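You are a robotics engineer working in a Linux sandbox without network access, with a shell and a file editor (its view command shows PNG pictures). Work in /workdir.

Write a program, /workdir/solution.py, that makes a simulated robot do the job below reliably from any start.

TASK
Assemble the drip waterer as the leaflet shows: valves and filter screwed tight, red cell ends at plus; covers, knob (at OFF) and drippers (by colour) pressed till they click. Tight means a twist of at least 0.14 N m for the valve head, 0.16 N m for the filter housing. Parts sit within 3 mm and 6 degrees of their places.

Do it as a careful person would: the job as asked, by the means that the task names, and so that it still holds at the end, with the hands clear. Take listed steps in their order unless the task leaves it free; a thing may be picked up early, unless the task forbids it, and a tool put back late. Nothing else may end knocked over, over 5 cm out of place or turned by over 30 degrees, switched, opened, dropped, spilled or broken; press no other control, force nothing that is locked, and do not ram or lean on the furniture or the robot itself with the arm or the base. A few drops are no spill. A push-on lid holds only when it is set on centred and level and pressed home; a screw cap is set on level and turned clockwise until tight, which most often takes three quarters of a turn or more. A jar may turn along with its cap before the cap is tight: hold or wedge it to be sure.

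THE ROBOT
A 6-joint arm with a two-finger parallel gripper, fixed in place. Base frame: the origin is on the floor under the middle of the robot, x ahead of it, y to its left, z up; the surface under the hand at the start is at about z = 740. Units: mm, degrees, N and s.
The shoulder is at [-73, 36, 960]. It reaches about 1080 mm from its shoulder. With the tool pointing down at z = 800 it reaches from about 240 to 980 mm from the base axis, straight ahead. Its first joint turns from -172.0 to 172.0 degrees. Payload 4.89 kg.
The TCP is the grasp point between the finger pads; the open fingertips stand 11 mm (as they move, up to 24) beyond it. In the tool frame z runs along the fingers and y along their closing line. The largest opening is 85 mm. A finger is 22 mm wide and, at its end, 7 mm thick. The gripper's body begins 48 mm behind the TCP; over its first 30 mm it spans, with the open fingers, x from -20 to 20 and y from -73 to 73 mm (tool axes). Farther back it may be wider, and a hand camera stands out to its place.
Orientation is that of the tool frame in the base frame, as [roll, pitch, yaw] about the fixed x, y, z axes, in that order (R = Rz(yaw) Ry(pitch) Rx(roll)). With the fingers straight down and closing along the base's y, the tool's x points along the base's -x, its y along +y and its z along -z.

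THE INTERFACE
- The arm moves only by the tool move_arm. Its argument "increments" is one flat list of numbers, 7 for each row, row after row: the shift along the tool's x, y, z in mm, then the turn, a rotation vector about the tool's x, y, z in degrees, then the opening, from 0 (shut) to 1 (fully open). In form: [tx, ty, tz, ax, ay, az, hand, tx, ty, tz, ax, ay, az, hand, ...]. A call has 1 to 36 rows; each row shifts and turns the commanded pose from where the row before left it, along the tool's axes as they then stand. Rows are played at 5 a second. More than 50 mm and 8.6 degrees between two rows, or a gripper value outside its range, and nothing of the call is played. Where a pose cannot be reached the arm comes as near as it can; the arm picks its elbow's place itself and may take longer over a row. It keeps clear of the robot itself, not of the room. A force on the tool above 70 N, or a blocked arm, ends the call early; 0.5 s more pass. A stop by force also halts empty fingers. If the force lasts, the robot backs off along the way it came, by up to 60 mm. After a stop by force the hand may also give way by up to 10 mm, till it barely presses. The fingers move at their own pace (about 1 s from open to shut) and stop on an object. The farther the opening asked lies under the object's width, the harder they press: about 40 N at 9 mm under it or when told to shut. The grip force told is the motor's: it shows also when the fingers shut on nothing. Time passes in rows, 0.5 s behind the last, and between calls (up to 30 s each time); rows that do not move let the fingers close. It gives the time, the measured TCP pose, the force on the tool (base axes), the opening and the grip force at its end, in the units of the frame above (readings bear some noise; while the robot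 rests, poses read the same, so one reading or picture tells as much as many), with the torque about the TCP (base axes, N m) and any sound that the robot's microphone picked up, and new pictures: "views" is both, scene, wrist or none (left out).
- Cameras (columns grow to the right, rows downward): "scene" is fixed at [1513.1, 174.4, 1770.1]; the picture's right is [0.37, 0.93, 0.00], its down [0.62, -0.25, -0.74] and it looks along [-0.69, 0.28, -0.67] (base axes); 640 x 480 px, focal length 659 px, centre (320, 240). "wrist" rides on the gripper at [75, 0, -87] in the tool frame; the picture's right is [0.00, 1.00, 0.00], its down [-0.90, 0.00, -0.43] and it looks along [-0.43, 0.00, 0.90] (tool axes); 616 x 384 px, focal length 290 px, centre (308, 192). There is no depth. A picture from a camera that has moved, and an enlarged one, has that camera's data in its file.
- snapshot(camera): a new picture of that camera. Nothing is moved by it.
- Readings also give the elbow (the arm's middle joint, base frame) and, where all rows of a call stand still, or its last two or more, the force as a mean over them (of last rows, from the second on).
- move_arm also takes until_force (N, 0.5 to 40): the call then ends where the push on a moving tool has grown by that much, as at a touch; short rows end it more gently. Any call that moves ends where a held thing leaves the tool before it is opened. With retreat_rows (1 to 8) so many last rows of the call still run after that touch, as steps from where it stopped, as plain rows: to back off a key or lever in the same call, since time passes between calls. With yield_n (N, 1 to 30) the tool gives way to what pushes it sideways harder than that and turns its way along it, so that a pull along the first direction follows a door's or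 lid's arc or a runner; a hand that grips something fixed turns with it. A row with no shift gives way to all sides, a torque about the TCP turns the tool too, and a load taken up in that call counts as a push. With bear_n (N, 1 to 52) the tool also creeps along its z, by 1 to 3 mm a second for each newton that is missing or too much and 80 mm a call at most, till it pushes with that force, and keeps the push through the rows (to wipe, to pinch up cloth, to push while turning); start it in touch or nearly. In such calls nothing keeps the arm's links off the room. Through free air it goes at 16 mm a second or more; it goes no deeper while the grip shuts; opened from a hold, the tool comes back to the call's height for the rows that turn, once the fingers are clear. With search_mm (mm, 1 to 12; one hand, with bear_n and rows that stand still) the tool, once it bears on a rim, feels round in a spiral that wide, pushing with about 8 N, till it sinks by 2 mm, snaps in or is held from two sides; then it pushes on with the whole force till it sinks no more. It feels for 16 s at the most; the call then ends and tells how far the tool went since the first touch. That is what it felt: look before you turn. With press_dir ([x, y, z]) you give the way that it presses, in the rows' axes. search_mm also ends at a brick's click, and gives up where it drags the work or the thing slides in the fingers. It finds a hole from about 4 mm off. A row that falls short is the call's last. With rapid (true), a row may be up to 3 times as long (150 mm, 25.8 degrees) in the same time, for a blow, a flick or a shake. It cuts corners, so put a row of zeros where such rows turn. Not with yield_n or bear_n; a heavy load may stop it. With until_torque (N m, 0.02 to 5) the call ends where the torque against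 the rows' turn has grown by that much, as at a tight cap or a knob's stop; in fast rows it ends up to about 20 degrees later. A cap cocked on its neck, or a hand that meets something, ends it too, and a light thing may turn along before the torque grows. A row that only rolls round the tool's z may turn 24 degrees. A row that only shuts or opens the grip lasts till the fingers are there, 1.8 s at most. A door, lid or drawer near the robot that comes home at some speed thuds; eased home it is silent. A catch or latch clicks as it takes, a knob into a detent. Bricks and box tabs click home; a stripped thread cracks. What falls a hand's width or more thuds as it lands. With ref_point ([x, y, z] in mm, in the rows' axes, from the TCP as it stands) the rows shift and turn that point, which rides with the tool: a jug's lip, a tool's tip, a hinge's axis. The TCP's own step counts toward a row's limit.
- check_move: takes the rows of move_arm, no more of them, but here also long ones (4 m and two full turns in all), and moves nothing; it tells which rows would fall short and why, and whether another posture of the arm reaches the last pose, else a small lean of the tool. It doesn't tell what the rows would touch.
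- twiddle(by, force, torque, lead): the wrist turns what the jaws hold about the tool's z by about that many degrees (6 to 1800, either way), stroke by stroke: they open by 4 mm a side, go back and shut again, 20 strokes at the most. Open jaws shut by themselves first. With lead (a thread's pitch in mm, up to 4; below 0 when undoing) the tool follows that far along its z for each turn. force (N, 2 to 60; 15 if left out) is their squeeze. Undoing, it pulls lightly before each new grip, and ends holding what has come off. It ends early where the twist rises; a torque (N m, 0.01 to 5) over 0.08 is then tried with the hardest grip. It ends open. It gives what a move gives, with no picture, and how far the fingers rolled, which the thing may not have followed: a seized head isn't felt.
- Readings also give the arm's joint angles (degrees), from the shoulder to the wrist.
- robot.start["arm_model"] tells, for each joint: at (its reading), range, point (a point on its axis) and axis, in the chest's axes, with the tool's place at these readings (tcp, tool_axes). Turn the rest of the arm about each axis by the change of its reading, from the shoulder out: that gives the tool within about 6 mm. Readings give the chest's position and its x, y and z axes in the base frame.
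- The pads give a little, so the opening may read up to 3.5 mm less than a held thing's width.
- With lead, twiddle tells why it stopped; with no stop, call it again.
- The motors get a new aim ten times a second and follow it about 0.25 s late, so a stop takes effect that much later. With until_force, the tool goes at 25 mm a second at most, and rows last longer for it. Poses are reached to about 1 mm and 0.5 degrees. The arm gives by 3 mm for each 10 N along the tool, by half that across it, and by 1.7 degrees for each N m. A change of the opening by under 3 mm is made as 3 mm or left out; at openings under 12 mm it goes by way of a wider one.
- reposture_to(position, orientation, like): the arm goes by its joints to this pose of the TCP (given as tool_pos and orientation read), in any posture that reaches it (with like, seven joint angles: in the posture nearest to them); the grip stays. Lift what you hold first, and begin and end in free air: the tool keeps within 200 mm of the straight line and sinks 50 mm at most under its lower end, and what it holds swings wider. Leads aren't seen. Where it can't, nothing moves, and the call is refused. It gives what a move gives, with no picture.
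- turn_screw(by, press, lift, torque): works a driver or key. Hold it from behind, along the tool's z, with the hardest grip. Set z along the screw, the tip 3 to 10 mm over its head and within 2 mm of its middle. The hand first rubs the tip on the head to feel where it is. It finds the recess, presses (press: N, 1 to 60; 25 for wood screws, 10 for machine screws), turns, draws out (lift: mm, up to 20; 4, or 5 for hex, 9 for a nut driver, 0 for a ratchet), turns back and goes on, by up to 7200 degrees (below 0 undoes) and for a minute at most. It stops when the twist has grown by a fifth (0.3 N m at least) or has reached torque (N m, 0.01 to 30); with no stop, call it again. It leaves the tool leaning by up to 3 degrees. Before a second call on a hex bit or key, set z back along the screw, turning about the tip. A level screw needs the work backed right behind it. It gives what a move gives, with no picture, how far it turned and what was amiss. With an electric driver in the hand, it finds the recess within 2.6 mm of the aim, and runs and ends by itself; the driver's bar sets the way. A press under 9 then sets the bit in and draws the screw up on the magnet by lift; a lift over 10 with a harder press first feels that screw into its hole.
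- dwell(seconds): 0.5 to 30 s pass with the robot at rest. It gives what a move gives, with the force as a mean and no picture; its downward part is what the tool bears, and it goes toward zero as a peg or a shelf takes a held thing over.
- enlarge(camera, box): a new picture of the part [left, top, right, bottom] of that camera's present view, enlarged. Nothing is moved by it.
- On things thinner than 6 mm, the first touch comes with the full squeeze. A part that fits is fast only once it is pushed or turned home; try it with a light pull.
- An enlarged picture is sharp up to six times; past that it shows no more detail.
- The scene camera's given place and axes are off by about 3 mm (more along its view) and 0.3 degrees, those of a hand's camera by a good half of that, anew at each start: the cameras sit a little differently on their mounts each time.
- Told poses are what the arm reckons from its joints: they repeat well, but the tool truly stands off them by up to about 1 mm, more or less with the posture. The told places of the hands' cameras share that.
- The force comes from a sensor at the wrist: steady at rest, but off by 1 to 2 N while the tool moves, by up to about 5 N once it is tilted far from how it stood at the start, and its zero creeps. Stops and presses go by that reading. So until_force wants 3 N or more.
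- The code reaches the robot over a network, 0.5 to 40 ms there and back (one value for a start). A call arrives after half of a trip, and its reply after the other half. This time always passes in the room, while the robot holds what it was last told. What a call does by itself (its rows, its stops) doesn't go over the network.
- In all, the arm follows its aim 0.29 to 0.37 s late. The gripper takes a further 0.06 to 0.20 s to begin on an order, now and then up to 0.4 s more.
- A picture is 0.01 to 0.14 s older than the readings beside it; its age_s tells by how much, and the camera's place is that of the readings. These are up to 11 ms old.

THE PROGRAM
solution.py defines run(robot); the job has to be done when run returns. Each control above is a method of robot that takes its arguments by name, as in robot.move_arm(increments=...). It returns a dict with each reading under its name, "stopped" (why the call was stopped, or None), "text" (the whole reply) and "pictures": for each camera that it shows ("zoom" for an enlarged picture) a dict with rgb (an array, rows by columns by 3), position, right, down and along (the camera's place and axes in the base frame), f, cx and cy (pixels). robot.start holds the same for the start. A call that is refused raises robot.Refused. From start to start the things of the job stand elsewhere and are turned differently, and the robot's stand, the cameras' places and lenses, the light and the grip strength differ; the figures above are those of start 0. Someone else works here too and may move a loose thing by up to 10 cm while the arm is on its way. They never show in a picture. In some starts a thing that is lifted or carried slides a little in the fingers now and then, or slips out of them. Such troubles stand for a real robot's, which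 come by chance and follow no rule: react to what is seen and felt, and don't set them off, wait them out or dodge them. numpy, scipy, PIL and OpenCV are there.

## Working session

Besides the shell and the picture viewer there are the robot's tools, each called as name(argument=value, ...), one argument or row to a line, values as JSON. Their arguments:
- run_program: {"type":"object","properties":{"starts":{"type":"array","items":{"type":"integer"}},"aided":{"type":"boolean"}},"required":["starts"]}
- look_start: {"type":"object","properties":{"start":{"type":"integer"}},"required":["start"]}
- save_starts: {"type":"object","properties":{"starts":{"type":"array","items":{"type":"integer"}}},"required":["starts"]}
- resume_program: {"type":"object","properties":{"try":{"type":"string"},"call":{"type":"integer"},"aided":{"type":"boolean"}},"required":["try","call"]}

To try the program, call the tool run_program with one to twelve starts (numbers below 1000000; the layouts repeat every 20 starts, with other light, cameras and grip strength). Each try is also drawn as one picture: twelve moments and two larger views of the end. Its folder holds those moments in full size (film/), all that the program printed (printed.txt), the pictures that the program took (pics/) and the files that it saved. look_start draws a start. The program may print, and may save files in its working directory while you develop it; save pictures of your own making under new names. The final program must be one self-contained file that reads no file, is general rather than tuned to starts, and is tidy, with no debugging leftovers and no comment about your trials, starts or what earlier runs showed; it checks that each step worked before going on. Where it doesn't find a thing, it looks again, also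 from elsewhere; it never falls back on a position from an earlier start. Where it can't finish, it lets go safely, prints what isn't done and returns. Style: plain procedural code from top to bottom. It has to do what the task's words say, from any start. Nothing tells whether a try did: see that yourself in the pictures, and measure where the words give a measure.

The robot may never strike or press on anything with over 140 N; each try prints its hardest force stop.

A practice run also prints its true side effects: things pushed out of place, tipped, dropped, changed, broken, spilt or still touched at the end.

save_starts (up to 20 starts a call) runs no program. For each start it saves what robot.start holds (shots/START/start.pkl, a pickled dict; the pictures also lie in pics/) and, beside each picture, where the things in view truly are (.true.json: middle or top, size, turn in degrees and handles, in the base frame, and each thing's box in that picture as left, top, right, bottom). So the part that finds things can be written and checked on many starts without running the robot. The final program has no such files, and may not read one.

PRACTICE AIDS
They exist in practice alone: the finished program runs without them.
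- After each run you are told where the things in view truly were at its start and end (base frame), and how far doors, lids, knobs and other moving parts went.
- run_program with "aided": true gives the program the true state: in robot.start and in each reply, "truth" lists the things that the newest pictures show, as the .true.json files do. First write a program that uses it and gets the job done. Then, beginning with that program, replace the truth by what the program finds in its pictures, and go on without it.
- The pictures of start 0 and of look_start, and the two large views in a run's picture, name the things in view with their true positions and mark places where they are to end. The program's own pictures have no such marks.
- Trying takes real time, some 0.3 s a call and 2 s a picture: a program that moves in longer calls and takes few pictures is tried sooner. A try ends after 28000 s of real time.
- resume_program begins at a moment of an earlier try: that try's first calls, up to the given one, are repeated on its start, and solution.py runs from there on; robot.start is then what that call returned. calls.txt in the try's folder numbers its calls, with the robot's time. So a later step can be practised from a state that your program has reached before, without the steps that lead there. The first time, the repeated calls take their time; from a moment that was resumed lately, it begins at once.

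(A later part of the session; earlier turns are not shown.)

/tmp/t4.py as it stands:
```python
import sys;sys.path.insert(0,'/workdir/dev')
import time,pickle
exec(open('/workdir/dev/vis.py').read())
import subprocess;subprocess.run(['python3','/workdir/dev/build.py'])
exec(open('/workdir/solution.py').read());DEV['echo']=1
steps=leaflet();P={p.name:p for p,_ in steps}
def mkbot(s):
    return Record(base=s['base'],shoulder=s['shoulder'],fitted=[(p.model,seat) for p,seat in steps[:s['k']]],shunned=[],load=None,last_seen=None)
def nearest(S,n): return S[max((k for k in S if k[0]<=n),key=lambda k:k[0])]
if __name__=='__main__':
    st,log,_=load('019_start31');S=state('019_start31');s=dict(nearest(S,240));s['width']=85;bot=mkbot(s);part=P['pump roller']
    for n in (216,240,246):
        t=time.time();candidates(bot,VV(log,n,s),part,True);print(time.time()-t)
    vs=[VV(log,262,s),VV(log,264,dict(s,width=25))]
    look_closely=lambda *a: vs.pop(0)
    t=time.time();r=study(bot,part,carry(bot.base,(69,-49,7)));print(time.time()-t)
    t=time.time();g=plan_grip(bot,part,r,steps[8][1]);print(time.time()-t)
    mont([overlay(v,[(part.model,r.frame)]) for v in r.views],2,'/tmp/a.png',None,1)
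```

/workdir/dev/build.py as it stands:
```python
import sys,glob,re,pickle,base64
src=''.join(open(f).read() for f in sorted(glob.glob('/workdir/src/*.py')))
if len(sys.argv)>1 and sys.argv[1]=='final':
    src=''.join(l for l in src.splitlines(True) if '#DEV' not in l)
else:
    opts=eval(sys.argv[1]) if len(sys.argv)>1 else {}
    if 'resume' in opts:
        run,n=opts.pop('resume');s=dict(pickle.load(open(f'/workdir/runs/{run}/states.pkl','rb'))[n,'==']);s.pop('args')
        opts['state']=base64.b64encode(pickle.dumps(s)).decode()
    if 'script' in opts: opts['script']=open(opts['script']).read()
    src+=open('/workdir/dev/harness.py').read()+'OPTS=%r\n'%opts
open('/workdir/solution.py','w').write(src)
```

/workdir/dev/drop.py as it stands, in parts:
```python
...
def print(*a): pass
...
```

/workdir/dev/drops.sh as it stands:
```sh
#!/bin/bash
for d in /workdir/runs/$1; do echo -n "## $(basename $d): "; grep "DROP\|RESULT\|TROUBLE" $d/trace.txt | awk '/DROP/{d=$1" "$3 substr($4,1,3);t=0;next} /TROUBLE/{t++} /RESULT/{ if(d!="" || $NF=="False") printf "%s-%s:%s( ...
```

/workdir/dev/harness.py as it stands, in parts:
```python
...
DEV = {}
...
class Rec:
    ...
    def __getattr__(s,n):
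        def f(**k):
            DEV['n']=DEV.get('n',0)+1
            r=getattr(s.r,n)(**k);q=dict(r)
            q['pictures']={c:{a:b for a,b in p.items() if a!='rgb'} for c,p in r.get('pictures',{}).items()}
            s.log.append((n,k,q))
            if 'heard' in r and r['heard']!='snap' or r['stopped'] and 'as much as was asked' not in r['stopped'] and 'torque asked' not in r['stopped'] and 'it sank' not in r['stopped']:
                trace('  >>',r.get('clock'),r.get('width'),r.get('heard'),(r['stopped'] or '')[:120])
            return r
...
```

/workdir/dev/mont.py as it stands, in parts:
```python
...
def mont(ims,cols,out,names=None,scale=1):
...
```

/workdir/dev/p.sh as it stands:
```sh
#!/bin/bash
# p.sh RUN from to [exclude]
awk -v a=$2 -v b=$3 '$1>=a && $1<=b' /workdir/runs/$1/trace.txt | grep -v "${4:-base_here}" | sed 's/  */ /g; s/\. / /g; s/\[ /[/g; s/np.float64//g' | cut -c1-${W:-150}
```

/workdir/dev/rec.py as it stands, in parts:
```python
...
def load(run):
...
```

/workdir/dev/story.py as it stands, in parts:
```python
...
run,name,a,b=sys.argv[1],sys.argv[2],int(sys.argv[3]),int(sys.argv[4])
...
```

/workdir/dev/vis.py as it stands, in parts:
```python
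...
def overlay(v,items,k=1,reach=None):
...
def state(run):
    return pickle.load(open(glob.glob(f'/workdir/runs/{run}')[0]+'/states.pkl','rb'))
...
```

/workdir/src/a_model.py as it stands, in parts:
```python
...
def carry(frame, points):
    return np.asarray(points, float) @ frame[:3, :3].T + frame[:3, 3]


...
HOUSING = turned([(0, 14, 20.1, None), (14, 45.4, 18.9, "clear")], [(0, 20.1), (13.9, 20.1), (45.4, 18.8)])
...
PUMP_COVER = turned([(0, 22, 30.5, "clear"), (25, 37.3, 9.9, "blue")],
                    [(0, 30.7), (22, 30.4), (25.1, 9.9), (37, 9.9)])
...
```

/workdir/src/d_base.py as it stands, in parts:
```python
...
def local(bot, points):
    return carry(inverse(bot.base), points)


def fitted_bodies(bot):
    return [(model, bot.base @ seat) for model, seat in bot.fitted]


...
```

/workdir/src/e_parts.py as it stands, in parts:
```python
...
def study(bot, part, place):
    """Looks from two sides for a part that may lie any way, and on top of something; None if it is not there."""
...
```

run_program(
  starts=[58,59,60,61,62,63,64],
  aided=true,
)

```text
start 58: the program ran to its end; ended at 1164 s after 477 calls; force stops 0; side effects: none; picture: runs/024_start58/film.png
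truly, at the start (base frame, mm): waterer base middle [525.0, 362.0, 764.0], turned 139.0 degrees; filter screen middle [711.0, 46.0, 764.0], turned 135.0 degrees; pump roller middle [373.0, 507.0, 751.0], turned 135.0 degrees; pump roller middle [337.0, 542.0, 751.0], turned 135.0 degrees; pump roller middle [302.0, 578.0, 751.0], turned 135.0 degrees; waterer cell middle [431.0, 601.0, 751.0], turned 135.0 degrees; waterer cell middle [396.0, 566.0, 751.0], turned 135.0 degrees; valve head middle [665.0, 184.0, 758.0], turned 135.0 degrees; dripper middle [757.0, 184.0, 755.0], turned 135.0 degrees; valve head middle [711.0, 138.0, 758.0], turned 135.0 degrees; dripper middle [753.0, 272.0, 755.0], turned 135.0 degrees; valve head middle [757.0, 92.0, 758.0], turned 135.0 degrees; dripper middle [803.0, 138.0, 755.0], turned 135.0 degrees; valve head middle [619.0, 138.0, 758.0], turned 135.0 degrees; dripper middle [711.0, 230.0, 755.0], turned 135.0 degrees; filter housing middle [665.0, 92.0, 768.0], turned 135.0 degrees
truly, at the end (base frame, mm): waterer base middle [525.0, 361.0, 764.0], turned 138.0 degrees; filter screen middle [711.0, 46.0, 764.0], turned 135.0 degrees; pump roller middle [373.0, 507.0, 751.0], turned 135.0 degrees; pump roller middle [337.0, 542.0, 751.0], turned 135.0 degrees; pump roller middle [302.0, 578.0, 751.0], turned 135.0 degrees; waterer cell middle [431.0, 601.0, 751.0], turned 135.0 degrees; waterer cell middle [396.0, 566.0, 751.0], turned 135.0 degrees; valve head middle [621.0, 297.0, 785.0], turned -160.0 degrees; dripper middle [757.0, 184.0, 755.0], turned 135.0 degrees; valve head middle [711.0, 138.0, 758.0], turned 135.0 degrees; dripper middle [753.0, 272.0, 755.0], turned 135.0 degrees; valve head middle [582.0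, 332.0, 785.0], turned 82.0 degrees; dripper middle [803.0, 138.0, 755.0], turned 135.0 degrees; valve head middle [619.0, 138.0, 758.0], turned 135.0 degrees; dripper middle [711.0, 230.0, 755.0], turned 135.0 degrees; filter housing middle [572.0, 249.0, 795.0], turned 127.0 degrees

start 59: the program ran to its end; ended at 1461 s after 768 calls; force stops 0; side effects: none; picture: runs/024_start59/film.png
truly, at the start (base frame, mm): waterer base middle [547.0, 433.0, 764.0], turned 132.0 degrees; filter screen middle [711.0, 117.0, 764.0], turned 135.0 degrees; pump roller middle [373.0, 578.0, 751.0], turned 135.0 degrees; pump roller middle [337.0, 613.0, 751.0], turned 135.0 degrees; pump roller middle [302.0, 648.0, 751.0], turned 135.0 degrees; waterer cell middle [431.0, 672.0, 751.0], turned 135.0 degrees; waterer cell middle [396.0, 636.0, 751.0], turned 135.0 degrees; valve head middle [665.0, 255.0, 758.0], turned 135.0 degrees; dripper middle [757.0, 255.0, 755.0], turned 135.0 degrees; valve head middle [711.0, 209.0, 758.0], turned 135.0 degrees; dripper middle [753.0, 343.0, 755.0], turned 135.0 degrees; valve head middle [757.0, 163.0, 758.0], turned 135.0 degrees; dripper middle [803.0, 209.0, 755.0], turned 135.0 degrees; valve head middle [619.0, 209.0, 758.0], turned 135.0 degrees; dripper middle [711.0, 301.0, 755.0], turned 135.0 degrees; filter housing middle [665.0, 163.0, 768.0], turned 135.0 degrees
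truly, at the end (base frame, mm): waterer base middle [547.0, 432.0, 764.0], turned 132.0 degrees; filter screen middle [580.0, 315.0, 790.0], turned 165.0 degrees; pump roller middle [509.0, 369.0, 780.0], turned -154.0 degrees; pump roller middle [519.0, 397.0, 780.0], turned -166.0 degrees; waterer cell middle [431.0, 672.0, 751.0], turned 135.0 degrees; waterer cell middle [439.0, 454.0, 784.0], turned 132.0 degrees; valve head middle [566.0, 434.0, 785.0], turned -157.0 degrees; dripper middle [757.0, 254.0, 755.0], turned 135.0 degrees; valve head middle [531.0, 473.0, 785.0], turned 143.0 degrees; dripper middle [753.0, 343.0, 755.0], turned 135.0 degrees; valve head middle [601.0, 396.0, 785.0], turned -92.0 degrees; dripper middle [803.0, 208.0, 755.0], turned 135.0 degrees; valve head middle [635.0, 357.0, 785.0], turned -134.0 degrees; dripper middle [711.0, 300.0, 755.0], turned 135.0 degrees; filter housing middle [580.0, 315.0, 795.0], turned -172.0 degrees; pump cover middle [522.0, 380.0, 789.0], turned 134.0 degrees

start 60: the program ran to its end; ended at 2652 s after 1227 calls; force stops 0; side effects: none; picture: runs/024_start60/film.png
truly, at the start (base frame, mm): waterer base middle [598.0, 500.0, 764.0], turned 128.0 degrees; filter screen middle [781.0, 187.0, 764.0], turned 135.0 degrees; pump roller middle [443.0, 648.0, 751.0], turned 135.0 degrees; pump roller middle [408.0, 684.0, 751.0], turned 135.0 degrees; pump roller middle [373.0, 719.0, 751.0], turned 135.0 degrees; waterer cell middle [502.0, 743.0, 751.0], turned 135.0 degrees; waterer cell middle [467.0, 707.0, 751.0], turned 135.0 degrees; valve head middle [735.0, 325.0, 758.0], turned 135.0 degrees; dripper middle [827.0, 325.0, 755.0], turned 135.0 degrees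; valve head middle [781.0, 279.0, 758.0], turned 135.0 degrees; dripper middle [824.0, 414.0, 755.0], turned 135.0 degrees; valve head middle [827.0, 233.0, 758.0], turned 135.0 degrees; dripper middle [873.0, 279.0, 755.0], turned 135.0 degrees; valve head middle [689.0, 279.0, 758.0], turned 135.0 degrees; dripper middle [781.0, 371.0, 755.0], turned 135.0 degrees; filter housing middle [735.0, 233.0, 768.0], turned 135.0 degrees
truly, at the end (base frame, mm): waterer base middle [597.0, 500.0, 764.0], turned 128.0 degrees; filter screen middle [622.0, 380.0, 790.0], turned -159.0 degrees; pump roller middle [408.0, 684.0, 751.0], turned 133.0 degrees; waterer cell middle [512.0, 546.0, 781.0], turned -52.0 degrees; waterer cell middle [489.0, 529.0, 781.0], turned 127.0 degrees; valve head middle [648.0, 460.0, 785.0], turned -120.0 degrees; dripper middle [827.0, 325.0, 755.0], turned 135.0 degrees; valve head middle [616.0, 501.0, 785.0], turned 144.0 degrees; dripper middle [824.0, 414.0, 755.0], turned 135.0 degrees; valve head middle [584.0, 542.0, 785.0], turned -173.0 degrees; dripper middle [873.0, 279.0, 755.0], turned 135.0 degrees; valve head middle [679.0, 418.0, 785.0], turned 39.0 degrees; dripper middle [781.0, 371.0, 755.0], turned 135.0 degrees; filter housing middle [622.0, 380.0, 795.0], turned 158.0 degrees; pump cover middle [568.0, 450.0, 789.0], turned -65.0 degrees; cell cover middle [361.0, 646.0, 756.0], turned -49.0 degrees

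start 61: the program ran to its end; ended at 2169 s after 1136 calls; force stops 0; side effects: none; picture: runs/024_start61/film.png
truly, at the start (base frame, mm): waterer base middle [552.0, 456.0, 764.0], turned 134.0 degrees; filter screen middle [746.0, 152.0, 764.0], turned 135.0 degrees; pump roller middle [408.0, 613.0, 751.0], turned 135.0 degrees; pump roller middle [373.0, 648.0, 751.0], turned 135.0 degrees; pump roller middle [337.0, 684.0, 751.0], turned 135.0 degrees; waterer cell middle [467.0, 707.0, 751.0], turned 135.0 degrees; waterer cell middle [431.0, 672.0, 751.0], turned 135.0 degrees; valve head middle [700.0, 290.0, 758.0], turned 135.0 degrees; dripper middle [792.0, 290.0, 755.0], turned 135.0 degrees; valve head middle [746.0, 244.0, 758.0], turned 135.0 degrees; dripper middle [788.0, 378.0, 755.0], turned 135.0 degrees; valve head middle [792.0, 198.0, 758.0], turned 135.0 degrees; dripper middle [838.0, 244.0, 755.0], turned 135.0 degrees; valve head middle [654.0, 244.0, 758.0], turned 135.0 degrees; dripper middle [746.0, 336.0, 755.0], turned 135.0 degrees; filter housing middle [700.0, 198.0, 768.0], turned 135.0 degrees
truly, at the end (base frame, mm): waterer base middle [550.0, 456.0, 764.0], turned 134.0 degrees; filter screen middle [588.0, 340.0, 790.0], turned 159.0 degrees; pump roller middle [543.0, 398.0, 780.0], turned -159.0 degrees; pump roller middle [523.0, 419.0, 780.0], turned -158.0 degrees; valve head middle [569.0, 459.0, 785.0], turned -158.0 degrees; dripper middle [679.0, 420.0, 783.0], turned 135.0 degrees; valve head middle [533.0, 497.0, 785.0], turned 119.0 degrees; dripper middle [643.0, 458.0, 783.0], turned -128.0 degrees; valve head middle [605.0, 422.0, 785.0], turned 126.0 degrees; dripper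 middle [607.0, 495.0, 783.0], turned -165.0 degrees; valve head middle [641.0, 384.0, 785.0], turned -173.0 degrees; dripper middle [570.0, 533.0, 783.0], turned -165.0 degrees; filter housing middle [588.0, 340.0, 795.0], turned -145.0 degrees; pump cover middle [527.0, 403.0, 789.0], turned 165.0 degrees; cell cover middle [451.0, 483.0, 782.0], turned 134.0 degrees; timer knob middle [488.0, 535.0, 785.0], turned -133.0 degrees

start 62: the program ran to its end; ended at 768 s after 433 calls; force stops 0; side effects: none; picture: runs/024_start62/film.png
truly, at the start (base frame, mm): waterer base middle [544.0, 517.0, 764.0], turned 140.0 degrees; filter screen middle [727.0, 199.0, 764.0], turned 139.0 degrees; pump roller middle [373.0, 648.0, 751.0], turned 135.0 degrees; pump roller middle [337.0, 684.0, 751.0], turned 135.0 degrees; pump roller middle [302.0, 719.0, 751.0], turned 135.0 degrees; waterer cell middle [409.0, 853.0, 747.0], turned 119.0 degrees; waterer cell middle [396.0, 707.0, 751.0], turned 135.0 degrees; valve head middle [671.0, 333.0, 758.0], turned 139.0 degrees; dripper middle [763.0, 339.0, 755.0], turned 139.0 degrees; valve head middle [720.0, 290.0, 758.0], turned 139.0 degrees; dripper middle [753.0, 427.0, 755.0], turned 139.0 degrees; valve head middle [769.0, 248.0, 758.0], turned 139.0 degrees; dripper middle [812.0, 297.0, 755.0], turned 139.0 degrees; valve head middle [629.0, 284.0, 758.0], turned 139.0 degrees; dripper middle [714.0, 382.0, 755.0], turned 139.0 degrees; filter housing middle [678.0, 241.0, 768.0], turned 139.0 degrees
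truly, at the end (base frame, mm): waterer base middle [544.0, 516.0, 764.0], turned 139.0 degrees; filter screen middle [593.0, 404.0, 790.0], turned -175.0 degrees; pump roller middle [373.0, 648.0, 751.0], turned 135.0 degrees; pump roller middle [337.0, 684.0, 751.0], turned 135.0 degrees; pump roller middle [302.0, 719.0, 751.0], turned 135.0 degrees; waterer cell middle [409.0, 853.0, 747.0], turned 119.0 degrees; waterer cell middle [396.0, 707.0, 751.0], turned 135.0 degrees; valve head middle [642.0, 453.0, 785.0], turned -154.0 degrees; dripper middle [763.0, 339.0, 755.0], turned 139.0 degrees; valve head middle [602.0, 487.0, 785.0], turned 148.0 degrees; dripper middle [753.0, 427.0, 755.0], turned 139.0 degrees; valve head middle [769.0, 248.0, 758.0], turned 139.0 degrees; dripper middle [812.0, 297.0, 755.0], turned 139.0 degrees; valve head middle [629.0, 283.0, 758.0], turned 140.0 degrees; dripper middle [714.0, 382.0, 755.0], turned 139.0 degrees; filter housing middle [593.0, 404.0, 795.0], turned -81.0 degrees

start 63: the program ran to its end; ended at 1302 s after 736 calls; force stops 0; side effects: none; picture: runs/024_start63/film.png
truly, at the start (base frame, mm): waterer base middle [508.0, 549.0, 764.0], turned 134.0 degrees; filter screen middle [675.0, 223.0, 764.0], turned 135.0 degrees; pump roller middle [337.0, 684.0, 751.0], turned 135.0 degrees; pump roller middle [302.0, 719.0, 751.0], turned 135.0 degrees; pump roller middle [267.0, 754.0, 751.0], turned 135.0 degrees; waterer cell middle [396.0, 778.0, 751.0], turned 135.0 degrees; waterer cell middle [361.0, 743.0, 751.0], turned 135.0 degrees; valve head middle [629.0, 361.0, 758.0], turned 135.0 degrees; dripper middle [721.0, 361.0, 755.0], turned 135.0 degrees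; valve head middle [675.0, 315.0, 758.0], turned 135.0 degrees; dripper middle [718.0, 449.0, 755.0], turned 135.0 degrees; valve head middle [721.0, 269.0, 758.0], turned 135.0 degrees; dripper middle [767.0, 315.0, 755.0], turned 135.0 degrees; valve head middle [583.0, 315.0, 758.0], turned 135.0 degrees; dripper middle [675.0, 407.0, 755.0], turned 135.0 degrees; filter housing middle [629.0, 269.0, 768.0], turned 135.0 degrees
truly, at the end (base frame, mm): waterer base middle [508.0, 548.0, 764.0], turned 134.0 degrees; filter screen middle [545.0, 432.0, 790.0], turned -169.0 degrees; pump roller middle [472.0, 484.0, 780.0], turned -162.0 degrees; pump roller middle [501.0, 491.0, 780.0], turned 144.0 degrees; pump roller middle [418.0, 582.0, 781.0], turned 137.0 degrees; waterer cell middle [396.0, 778.0, 751.0], turned 135.0 degrees; waterer cell middle [361.0, 743.0, 751.0], turned 135.0 degrees; valve head middle [563.0, 514.0, 785.0], turned 82.0 degrees; dripper middle [721.0, 361.0, 755.0], turned 135.0 degrees; valve head middle [527.0, 551.0, 785.0], turned 124.0 degrees; dripper middle [718.0, 449.0, 755.0], turned 135.0 degrees; valve head middle [599.0, 476.0, 785.0], turned -109.0 degrees; dripper middle [767.0, 315.0, 755.0], turned 135.0 degrees; valve head middle [393.0, 666.0, 753.0], turned -137.0 degrees; dripper middle [675.0, 407.0, 755.0], turned 135.0 degrees; filter housing middle [545.0, 432.0, 795.0], turned 10.0 degrees

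start 64: the program ran to its end; ended at 651 s after 353 calls; force stops 0; side effects: none; picture: runs/024_start64/film.png
truly, at the start (base frame, mm): waterer base middle [521.0, 496.0, 764.0], turned 145.0 degrees; filter screen middle [711.0, 187.0, 764.0], turned 135.0 degrees; pump roller middle [373.0, 648.0, 751.0], turned 135.0 degrees; pump roller middle [337.0, 684.0, 751.0], turned 135.0 degrees; pump roller middle [302.0, 719.0, 751.0], turned 135.0 degrees; waterer cell middle [431.0, 743.0, 751.0], turned 135.0 degrees; waterer cell middle [396.0, 707.0, 751.0], turned 135.0 degrees; valve head middle [665.0, 325.0, 758.0], turned 135.0 degrees; dripper middle [757.0, 325.0, 755.0], turned 135.0 degrees; valve head middle [711.0, 279.0, 758.0], turned 135.0 degrees; dripper middle [753.0, 414.0, 755.0], turned 135.0 degrees; valve head middle [757.0, 233.0, 758.0], turned 135.0 degrees; dripper middle [803.0, 279.0, 755.0], turned 135.0 degrees; valve head middle [619.0, 279.0, 758.0], turned 135.0 degrees; dripper middle [711.0, 371.0, 755.0], turned 135.0 degrees; filter housing middle [665.0, 233.0, 768.0], turned 135.0 degrees
truly, at the end (base frame, mm): waterer base middle [521.0, 495.0, 764.0], turned 144.0 degrees; filter screen middle [580.0, 388.0, 790.0], turned -165.0 degrees; pump roller middle [373.0, 648.0, 751.0], turned 135.0 degrees; pump roller middle [337.0, 684.0, 751.0], turned 135.0 degrees; pump roller middle [302.0, 719.0, 751.0], turned 135.0 degrees; waterer cell middle [431.0, 743.0, 751.0], turned 135.0 degrees; waterer cell middle [396.0, 707.0, 751.0], turned 135.0 degrees; valve head middle [624.0, 442.0, 785.0], turned 8.0 degrees; dripper middle [757.0, 325.0, 755.0], turned 135.0 degrees; valve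 head middle [582.0, 472.0, 785.0], turned 144.0 degrees; dripper middle [753.0, 414.0, 755.0], turned 135.0 degrees; valve head middle [757.0, 233.0, 758.0], turned 135.0 degrees; dripper middle [803.0, 279.0, 755.0], turned 135.0 degrees; valve head middle [619.0, 279.0, 758.0], turned 135.0 degrees; dripper middle [711.0, 371.0, 755.0], turned 135.0 degrees; filter housing middle [580.0, 388.0, 795.0], turned 69.0 degrees
```

```bash
cd /workdir; dev/drops.sh '024_*'; for r in 024_start62 024_start64; do grep "TROUBLE" runs/$r/trace.txt | cut -c1-60 | tail -12 | tr '\n' '|'; echo; done; W=130 dev/p.sh 024_start58 1 60 | head -12
```

```text
## 024_start58: - filter-220:FAIL(7) - valve-476:FAIL(15) 
## 024_start59: 63 filterhou-111:ok(0) 126 valvehea-205:ok(0) 220 valvehea-285:ok(0) 398 pumprol-433:ok(0) 451 pumpcov-511:ok(1) 527 cell[86-631:FAIL(7) - cell-767:FAIL(15) 
## 024_start60: 33 filterscr-84:ok(0) 125 valvehea-180:ok(0) 195 valvehea-227:ok(0) 288 pumprol-436:FAIL(7) 451 pumprol-484:ok(0) 499 pumprol-526:ok(0) 587 pumpcov-633:ok(0) 713 cellcov-1226:FAIL(7) 
## 024_start61: 32 filterscr-104:ok(0) 119 filterhou-146:ok(0) 184 valvehea-210:ok(0) 248 valvehea-273:ok(0) 288 pumprol-316:ok(0) 358 pumprol-385:ok(0) 427 cell[10-461:ok(0) 478 cell[-529:ok(0) 606 yellowdri-635:ok(0) 716 knob[10-1135:FAIL(7) 
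## 024_start62: 31 filterscr-81:ok(0) 97 filterhou-171:ok(1) - valve-336:FAIL(9) - valve-432:FAIL(17) 
## 024_start63: 31 filterscr-71:ok(0) 114 valvehea-160:ok(0) 195 valvehea-241:ok(0) 256 valvehea-315:ok(0) - valve-557:FAIL(8) 597 pumprol-655:ok(0) 671 pumprol-735:FAIL(7) 
## 024_start64: 64 filterhou-109:ok(0) - valve-256:FAIL(9) - valve-352:FAIL(17) 
298 TROUBLE the fingers cannot get at it|305 TROUBLE the fingers cannot get at it|312 TROUBLE the fingers cannot get at it|335 TROUBLE the fingers cannot get at it|342 TROUBLE the fingers cannot get at it|349 TROUBLE the fingers cannot get at it|356 TROUBLE the fingers cannot get at it|379 TROUBLE the fingers cannot get at it|390 TROUBLE the fingers cannot get at it|413 TROUBLE the fingers cannot get at it|424 TROUBLE the fingers cannot get at it|431 TROUBLE the fingers cannot get at it|
234 TROUBLE the fingers cannot get at it|241 TROUBLE the fingers cannot get at it|248 TROUBLE the fingers cannot get at it|255 TROUBLE the fingers cannot get at it|262 TROUBLE the fingers cannot get at it|285 TROUBLE the fingers cannot get at it|292 TROUBLE the fingers cannot get at it|299 TROUBLE the fingers cannot get at it|306 TROUBLE the fingers cannot get at it|325 TROUBLE the fingers cannot get at it|332 TROUBLE the fingers cannot get at it|351 TROUBLE the fingers cannot get at it|
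4 match_base 0.39 [-0.57 -0.62 1.62 -0.14] [0.68]
16 calibrate [1.14 -1.25 0 0.22 -2.03 -2.47 2.33 -0.22 0.12 -0.32] [0.67 0.6 0.74 0.65 0.73] [525.19 364.08 769.5 ] 138.8
16 == filter screen 27.5
20 candidates
22 candidates
24 candidates
26 candidates
28 candidates
30 candidates
32 candidates
34 candidates
34 candidates
```

```bash
cd /workdir && W=170 dev/p.sh 024_start64 150 200 "base_here\|in hand\|touch" | tail -16; W=170 dev/p.sh 024_start62 255 292 "base_here\|in hand\|touch" | tail -12
```

```text
172 candidates [-207 121 -14 0.73 0.99] [-347 77 -15 0.85 0.64] [-169 85 -13 0.23 0.72] [-37 68 14 0.24 0.59] [-127 59 15 0.3 0.47] [-238 -69 -14 0.31 0.35]
174 recognise [-207.17 120.62 -30.23] [0.86] 0.75
174 TROUBLE the fingers cannot get at it
179 candidates [-207 121 -14 0.71 0.99] [-347 77 -15 0.86 0.63] [-169 84 -13 0.25 0.69] [-37 68 14 0.24 0.59] [-42 52 14 0.23 0.6 ] [-128 57 14 0.25 0.46]
181 recognise [-207.16 120.6 -30.22] [0.94] 0.73
181 TROUBLE the fingers cannot get at it
186 change [-406 174 -15.] 0.13
186 change [-440 -47 -15.] 0.11
186 change [41 13 13.] 0.11
186 change [1 -45 13.] 0.11
186 change [61 -32 13.] 0.1
186 change [6 23 13.] 0.1
186 change [12 76 13.] 0.1
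190 study [-384 171 -18 77 -10 0.35 0.09 0.31] [-383 173 -18 75 -27 0.26 0.1 0.35] [-379 172 -16 91 -33 0.13 0.26 0.31]
194 study [-419 -56 -20 83 -0 0.28 0.24 0.36] [-419 -40 -15 76 -11 0.31 0.11 0.31] [-419 -42 -13 74 -27 0.2 0.13 0.35]
198 study [49 36 40 72 25 0.09 0.09 0.3 ] [46 37 37 72 5 0.07 0.08 0.23] [50 37 31 92 35 0.11 0.15 0.12]
273 candidates [-219 122 -13 0.78 0.93] [-350 57 -14 0.94 0.73] [-37 68 14 0.29 0.6 ] [-42 51 14 0.23 0.62] [-220 -70 -13 0.32 0.36] [-127 59 15 0.24 0.39]
275 recognise [-218.96 122.21 -30.21] [0.94] 0.61
275 TROUBLE the fingers cannot get at it
280 change [-406 176 -15.] 0.74
280 change [-382 175 -15.] 0.71
280 change [-431 80 -15.] 0.7
280 change [-430 175 -15.] 0.7
280 change [-418 42 -15.] 0.67
280 change [-422 107 -15.] 0.67
284 study [-394 159 -15 75 -26 0.16 0.14 0.34] [-381 169 -13 69 -61 0.17 0.1 0.32] [-384 165 -12 51 -54 0.14 0.09 0.25]
288 study [-377 151 -12 10 -5 0.45 0.12 0.43] [-373 155 -11 16 155 0.31 0.16 0.49] [-375 152 -14 3 99 0.49 0.2 0.32]
292 study [-404 73 -19 72 -6 0.25 0.1 0.34] [-405 83 -19 72 11 0.26 0.09 0.31] [-401 78 -15 17 143 0.15 0.11 0.28]
```

```bash
cd /workdir && cat > /tmp/d1.py <<'E'
exec(open('/tmp/t4.py').read().split("if __name__")[0])
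st,log,_=load('024_start62');S=state('024_start62');bot=mkbot(nearest(S,270))
ims=[]
for n in range(269,281):
    m,k,r=log[n-1]
    if m=='move_arm': print(n,local(bot,r['tool_pos']).round(1),r['orientation'],r['width'])
    elif m=='snapshot' and k['camera']=='wrist': ims.append(pic(log,n)['rgb']);print(n,ims[-1].mean())
ims.append(np.clip(128+2*(ims[1].astype(int)-ims[0]),0,255).astype(np.uint8))
mont(ims,3,'/tmp/a.png',None,0.7)
E
python3 /tmp/d1.py; for r in 024_start59:527:560:'r cell' 024_start60:288:330:roller 024_start60:713:800:'cell cover' 024_start61:716:790:knob 024_start63:671:690:roller; do IFS=: read a b c d <<< "$r"; python3 dev/story.py $a "$d" $b $c 'base_here|candid|in hand|seated|top press|dropped on|recognise| == |change' | cut -c1-900; done
```

```text
269 [-219.3   59.2   86.6] [-179.9, 0.1, -130.9] 84.8
270 [-219.3   59.2   86.6] [-179.9, 0.1, -130.9] 84.8
271 [-250.6   60.2  175.6] [-179.9, 0.1, -130.9] 84.8
272 135.1511177624459
274 [-219.2   60.2   86.1] [-179.9, 0.1, -130.9] 84.8
276 [-219.2   60.2   86.2] [-179.9, 0.1, -130.9] 84.8
277 [-219.2   60.2   86.2] [-179.9, 0.1, -130.9] 84.8
278 [-250.2   59.9  175.2] [-179.9, 0.1, -130.9] 84.8
279 149.94902428300867
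## 024_start59 r cell
527 DROP cell [86 69 52] | 536 study [87 68 14 90 0 0.92 0.87 0.63] | 536 TROUBLE the fingers cannot get at it | 545 study | 549 study | 553 study | 557 study
## 024_start60 roller
288 DROP pump roller [259 41 40] | 297 study [-16 151 -21 87 99 0.58 0.58 0.73] | 301 study [-3 152 -18 92 -82 0.58 0.64 0.64] | 305 study [34 157 -17 92 -82 0.54 0.56 0.62] | 309 study [36 88 31 85 -90 0.42 0.43 0.45] | 309 TROUBLE the fingers cannot get at it | 318 study [-40 134 -20 88 97 0.6 0.54 0.74] | 322 study [21 155 -15 93 -79 0.59 0.53 0.59] | 326 study [69 162 -21 94 -84 0.54 0.51 0.56] | 330 study [92 40 40 83 -84 0.25 0.33 0.59] | 330 TROUBLE the fingers cannot get at it
## 024_start60 cell cover
713 DROP cell cover [86 55 89] | 722 study | 726 study [251 88 9 71 -87 0.36 0.35 0.9] | 730 study | 734 study | 738 study [272 91 5 72 3 0.52 0.35 0.84] | 742 study | 746 study | 750 study | 751   TRUE [256, 98, -13] tilt 180 yaw -176 | 774 study [248 86 5 73 -87 0.35 0.39 0.72] | 778 study [216 102 8 74 6 0.25 0.17 0.62] | 782 study [246 85 2 70 -87 0.37 0.32 0.85] | 782 TROUBLE it is nowhere in sight | 791 study | 795 study [256 86 3 72 -87 0.38 0.43 0.9] | 799 study
## 024_start61 knob
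716 DROP knob [104 -44 86] | 725 study [159 -53 -16 152 46 0.71 0.67 0.86] | 725 plan 19 False 7 19 (False, 5) 6.99 1.12 | 727 closer [157.12 -54.68 -8.73] [0.69 0.67 0.67] | 730 met 8.16 | 730 TROUBLE the fingers met something | 739 study [159 -53 -17 152 43 0.68 0.7 0.8] | 739 plan 21 False 7 30 (False, 5) 1.07 1.44 | 741 closer [156.98 -54.62 -9.4] [0.68 0.6 0.75] | 744 grip 0.0 [0.16 1.28 3.83] 1180.1 | 745 TROUBLE the grip missed | 749   TRUE [158, -41, -23] tilt 180 yaw 164 | 754 study [158 -40 -12 165 -96 0.9 0.38 0.97] | 758 study [328 -80 -14 36 174 0.02 0.02 0.31] | 762 study [159 -40 -17 138 -113 0.55 0.52 0.99] | 766 study [397 -79 -14 107 172 0.16 0.15 0.44] | 770 study [158 -41 -14 171 -93 0.94 0.52 0.99] | 774 study [339 -124 -7 82 -79 0.22 0.17 0.55] | 778 study [306 -95 -12 72 -39 0.01 0.01 0.31] | 782 study [168 -49 -6 155 57 0.32 0.19 0.99] | 782 plan 59 False 179 11 (
## 024_start63 roller
671 DROP pump roller [-10 47 90] | 680 study [84 43 11 0 0 0.89 1 1] | 680 TROUBLE the fingers cannot get at it | 689 study [85 43 10 0 0 0.93 1 1] | 689 TROUBLE the fingers cannot get at it
```

View /tmp/a.png

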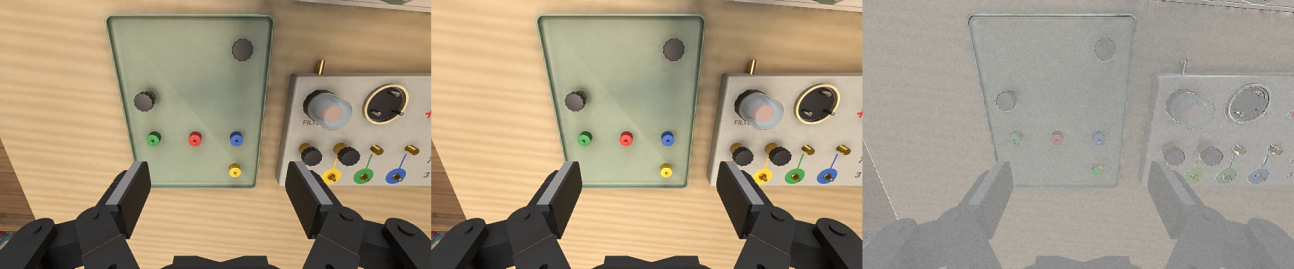

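```bash
cd /workdir && cat > /tmp/t9.py <<'E'
exec(open('/tmp/t6.py').read().split("def cases")[0])
DEV['echo']=1
ims=[]
for run,name,n,x in eval(sys.argv[1]):
    log,S=load(run)[1],state(run);s=dict(nearest(S,n));s['width']=85
    bot=mkbot(s);part=P[name]
    vs=[VV(log,n-2,s),VV(log,n,s)];keep=list(vs)
    for v in vs: v.blockers+=[b for b in fitted_bodies(bot) if b[0] not in (HOUSING,PUMP_COVER)]
    look_closely=lambda *a: vs.pop(0)
    r=study(bot,part,carry(bot.base,x))
    ims+=[overlay(v,[(part.model,r.frame)] if r else []) for v in keep]
mont(ims,4,'/tmp/a.png',None,0.55)
E
python3 /tmp/t9.py "[('024_start60','cell cover',726,(256,98,-13)),('024_start61','knob',754,(158,-41,-23))]" | sed 's/  */ /g' | cut -c1-200
```

```text
Traceback (most recent call last):
  File "/tmp/t9.py", line 7, in <module>
    vs=[VV(log,n-2,s),VV(log,n,s)];keep=list(vs)
        ~~^^^^^^^^^^^
  File "<string>", line 36, in VV
  File "/workdir/dev/rec.py", line 15, in pic
    p=list(log[n-1][2]['pictures'].values())[0]
      ~~~~~~~~~~~~~~~~~~~~~~~~~~~~~~~~~~~~~~^^^
IndexError: list index out of range
```

View /tmp/a.png

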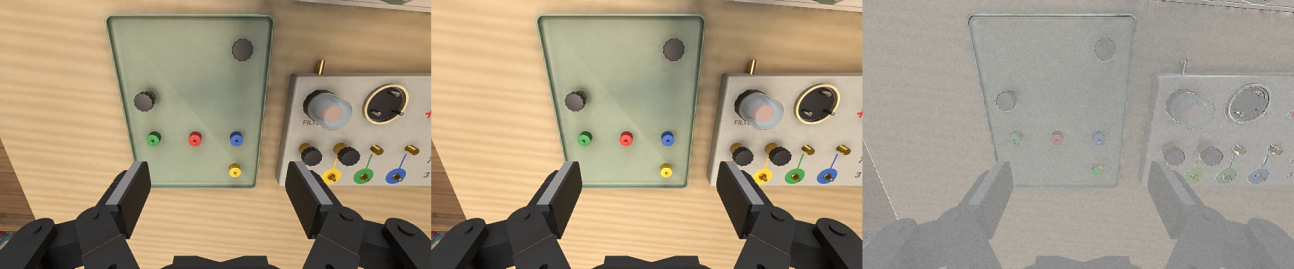

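```bash
cd /workdir && python3 - <<'E'
s=open('dev/harness.py').read()
s=s.replace("""            DEV['n']=DEV.get('n',0)+1
            r=getattr(s.r,n)(**k);q=dict(r)
""","""            r=getattr(s.r,n)(**k);q=dict(r)
            DEV['n']=DEV.get('n',0)+1
""");open('dev/harness.py','w').write(s)
s=open('/tmp/t9.py').read().replace("    vs=[VV(log,n-2","    while not(log[n-1][0]=='enlarge' and log[n-3][0]=='enlarge'): n-=1\n    print(n)\n    vs=[VV(log,n-2");open('/tmp/t9.py','w').write(s)
E
python3 /tmp/t9.py "[('024_start60','cell cover',726,(256,98,-13)),('024_start61','knob',754,(158,-41,-23))]" | sed 's/  */ /g' | cut -c1-200
```

```text
725
0 study [252. 84. -3. 72. -87. 0.38 0.37 0.93] [252. 89. 11. 71. -87. 0.39 0.37 0.89] [247. 88. 10. 71. -87. 0.35 0.34 0.85]
753
0 study [ 160. -41. -16. 144. -152. 0.59 0.71 0.9 ] [158. -40. -13. 165. -92. 0.89 0.33 0.96] [ 159. -40. -16. 155. -118. 0.69 0.51 0.97]
```

View /tmp/a.png

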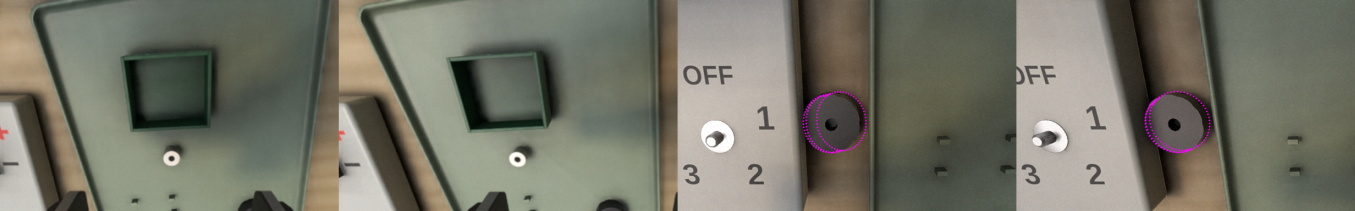

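```bash
cd /workdir && wc -l src/*.py && cat src/a_model.py
```

```text
  170 src/a_model.py
  234 src/b_vision.py
  169 src/c_motion.py
  108 src/d_base.py
  407 src/e_parts.py
  232 src/f_job.py
 1320 total
"""Assembles the drip waterer in the order of its leaflet.

Everything is found by fitting simple shapes to the pictures. Poses are 4 x 4
matrices in the robot's frame. The waterer's own frame lies on its plate: u runs
from the filter toward the cells, v from the drippers toward the pump, z up.
Units: mm, degrees, N.
"""
from itertools import product
from types import SimpleNamespace as Record

import cv2
import numpy as np
from scipy.spatial.transform import Rotation

TABLE_HEIGHT = 740      # roughly, in the robot's frame
LEAFLET_ROOM = 320      # a TCP this high over the table clears the leaflet
TABLE, TRAY = -30.2, -26.2  # the table and the trays' floors, from the waterer's plate
REACH = 880             # farther from the first joint, an upright hand pulls the elbow down onto the leaflet
HEADROOM = 60           # whatever travels this high over the plate clears all parts
SPARE = (95, -5, 0)     # a bare place on the plate, where a part can be set down and taken anew
LEANS = (-50, 25)       # how far the hand may lean away from its camera, and toward it

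# ---------------------------------------------------------------- geometry


def pose(place=(0, 0, 0), yaw=0.0, pitch=0.0, roll=0.0):
    result = np.eye(4)
    result[:3, :3] = Rotation.from_euler("xyz", [roll, pitch, yaw], degrees=True).as_matrix()
    result[:3, 3] = place
    return result


def shifted(frame, shift):
    return pose(shift) @ frame


def carry(frame, points):
    return np.asarray(points, float) @ frame[:3, :3].T + frame[:3, 3]


def inverse(frame):
    return np.linalg.inv(frame)


def unit(vector):
    return vector / (np.linalg.norm(vector) + 1e-9)


def wrap(angle):
    return (angle + 180) % 360 - 180


def heading(vector):
    return np.degrees(np.arctan2(vector[1], vector[0]))


def circle(x, y, z, radius, count):
    angles = (np.arange(count) + 0.5) * 2 * np.pi / count
    return np.c_[x + radius * np.cos(angles), y + radius * np.sin(angles), np.full(count, z)]


def ramp(value, start, end):
    return np.clip((value - start) / (end - start), 0, 1)


# ------------------------------------------------------------------ shapes


def shape(drums=(), blocks=(), rings=(), lines=(), patches=()):
    """A model of a thing.

    drums (x, y, z0, z1, radius) and blocks (low corner, high corner) are its solids,
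    rings (x, y, z, radius) and lines (polygons) its edges, patches (colour, points) its paint.
    """
    points, tangents = [np.zeros((0, 3))], [np.zeros((0, 3))]
    for x, y, z, radius in rings:
        ring = circle(0, 0, 0, 1, int(np.clip(4 * radius, 12, 64)))
        points.append(ring * radius + (x, y, z))
        tangents.append(np.cross((0, 0, 1), ring))
    for line in lines:
        for start, end in zip(np.array(line[:-1], float), np.array(line[1:], float)):
            length = np.linalg.norm(end - start)
            count = int(np.clip(length / 1.5, 1, 36))
            points.append(np.linspace(start, end, count + 2)[1:-1])
            tangents.append(np.tile((end - start) / length, (count, 1)))
    return Record(drums=list(drums), blocks=[np.array(b, float) for b in blocks],
                  points=np.vstack(points), tangents=np.vstack(tangents),
                  patches=[(colour, np.array(spots, float)) for colour, spots in patches])


def turned(steps, rings, lines=(), patches=()):
    """A round part made of steps (z0, z1, radius, colour), with edges (z, radius)."""
    paint = []
    for z0, z1, radius, colour in steps:
        if colour:
            sides = [circle(0, 0, z0 + (z1 - z0) * k, radius, 10) for k in (0.3, 0.7)]
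            ends = [circle(0, 0, z, 0.7 * radius, 10) for z in (z0, z1)]
            paint.append((colour, np.vstack(sides + ends)))
    return shape(drums=[(0, 0, z0, z1, radius) for z0, z1, radius, _ in steps],
                 rings=[(0, 0, z, radius) for z, radius in rings],
                 lines=lines, patches=paint + list(patches))


def rectangle(x, y, z, half_x, half_y):
    return [(x + a * half_x, y + b * half_y, z) for a, b in ((-1, -1), (1, -1), (1, 1), (-1, 1), (-1, -1))]


COLOURS = ("red", "yellow", "green", "blue")
OUTLETS = (-117, -65, -13, 39)
PINS = ((-24, 72), (-38.7, 46.5), (-9.3, 46.5))

BASE = shape(
    drums=[(u, -14, 0, 11.7, 6) for u in OUTLETS] + [(-112, 55, 0, 9, 16), (-24, 55, 0, 5.7, 27.45)],
    blocks=[((57.5, 31, 0), (114.5, 79, 14))],
    rings=[(u, -66, 0, 15.4) for u in OUTLETS] + [(-112, 55, 0, 16), (-112, 55, 9, 11.5), (-24, 55, 5.7, 24.55)],
    lines=[[(u + side, -49, 0), (u + side, -25, 0)] for u in OUTLETS for side in (-1.2, 1.2)]
    + [rectangle(u, v, 0, 6.5, 1.6) for u, v in ((46, 69), (126, 41))]
    + [[(u + a * du, v + b * dv, 0) for du, dv in ((6.5, 0), (6.5, 1.6), (1.6, 1.6), (1.6, 6.5), (0, 6.5))]
       for u, v in ((46, 41), (126, 69)) for a in (-1, 1) for b in (-1, 1)],
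    patches=[(colour, circle(u, -66, 0, 12.5, 10)) for u, colour in zip(OUTLETS, COLOURS)])

RELIEF = shape(
    drums=BASE.drums + [(u, -66, 0, 10, 5.5) for u in OUTLETS] + [(u, v, 0, 17, 3) for u, v in PINS]
    + [(104, -44, 0, 10, 4)],
    blocks=BASE.blocks + [((-147, -88, TABLE), (143, 92, 0))])

SCREEN = turned([(0, 9.5, 10.5, "orange"), (9.5, 29.6, 10.9, None), (29.6, 39.5, 10.5, "orange")],
                [(0, 10.5), (9.5, 10.9), (29.6, 10.9), (38.8, 10.55), (39.8, 9.5)])
HOUSING = turned([(0, 14, 20.1, None), (14, 45.4, 18.9, "clear")], [(0, 20.1), (13.9, 20.1), (45.4, 18.8)])
VALVE = turned([(0, 17, 9.5, "brass"), (17, 28.6, 12.6, "black")], [(0, 9.5), (17, 12.7), (28.6, 12.5)])
ROLLER = turned([(0, 14, 7, None)], [(0, 7), (0, 2.9), (14, 7), (14, 2.9)],
                patches=[("white", np.vstack([circle(0, 0, z, 5, 10) for z in (0, 14)]))])
PUMP_COVER = turned([(0, 22, 30.5, "clear"), (25, 37.3, 9.9, "blue")],
                    [(0, 30.7), (22, 30.4), (25.1, 9.9), (37, 9.9)])
CELL = turned([(-25, 7.9, 7, "navy"), (7.9, 24, 7, "red")], [(-25, 7), (7.9, 7), (24, 7)])
CELL_COVER = shape(
    blocks=[((-31.25, -27.25, 0), (31.25, 27.25, 23))],
    lines=[rectangle(0, 0, z, 31.25, 27.25) for z in (0, 23)]
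    + [[(x, y, 0), (x, y, 23)] for x in (-31.25, 31.25) for y in (-27.25, 27.25)],
    patches=[("green", np.vstack([circle(0, 0, z, radius, 12) for radius in (12, 24) for z in (0, 23)]))])
DRIPPERS = {colour: turned([(0, 14, 10, colour), (14, 22, 2.5, None)], [(0, 10), (13.8, 9.9), (21.8, 2.5)])
            for colour in COLOURS}
KNOB = turned([(0, 10.7, 14.3, None), (10.7, 14.4, 14.9, "black")], [(0, 14.3), (10.7, 14.9), (14.2, 14.8)],
              lines=[[(14, 0, 14.5), (-4, 4, 14.5), (-4, -4, 14.5), (14, 0, 14.5)]],
              patches=[("white", [(x, 0, 14.5) for x in (-2, 0, 2, 4, 6, 8)])])


def fingertip(opening):
    """How far the fingertips stand beyond the TCP."""
    return np.interp(opening, [0, 14, 20, 30, 45, 60, 85], [24.4, 24.9, 24.6, 23.8, 22, 19.5, 11.5])


def gripper(opening):
    """The fingers and their links as blocks in the tool's frame."""
    tip, gap = fingertip(opening), opening / 2
    blocks = [((-22, -75, -80), (22, 75, -40))]
    for near, far, back, front in ((-0.3, 8.5, -40, 0.8), (0, 18, -60, -5), (0, 32, -60, -28), (0, 60, -70, -42)):
        blocks.append(((-12, gap + near, tip + back), (12, gap + far, tip + front)))
        blocks.append(((-12, -gap - far, tip + back), (12, -gap - near, tip + front)))
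    return shape(blocks=blocks)


def underside(opening):
    """Points of the fingers, their links, the hand and its camera that could meet something, in the tool's frame."""
    tip, gap = fingertip(opening), opening / 2
    profile = ((0, 0), (4, 0), (7.5, 0), (14, -12), (20, -28), (28, -33), (36, -38), (45, -44), (55, -50))
    fingers = [(x, side * (gap + out), tip + back) for x in range(-12, 13, 4) for side in (-1, 1)
               for out, back in profile]
    camera = [(x, y, -66) for x in (60, 80, 100) for y in (-40, -20, 0, 20, 40)]
    return np.vstack([fingers, camera, circle(0, 0, -85, 42, 12), circle(0, 0, -190, 60, 12)])
```

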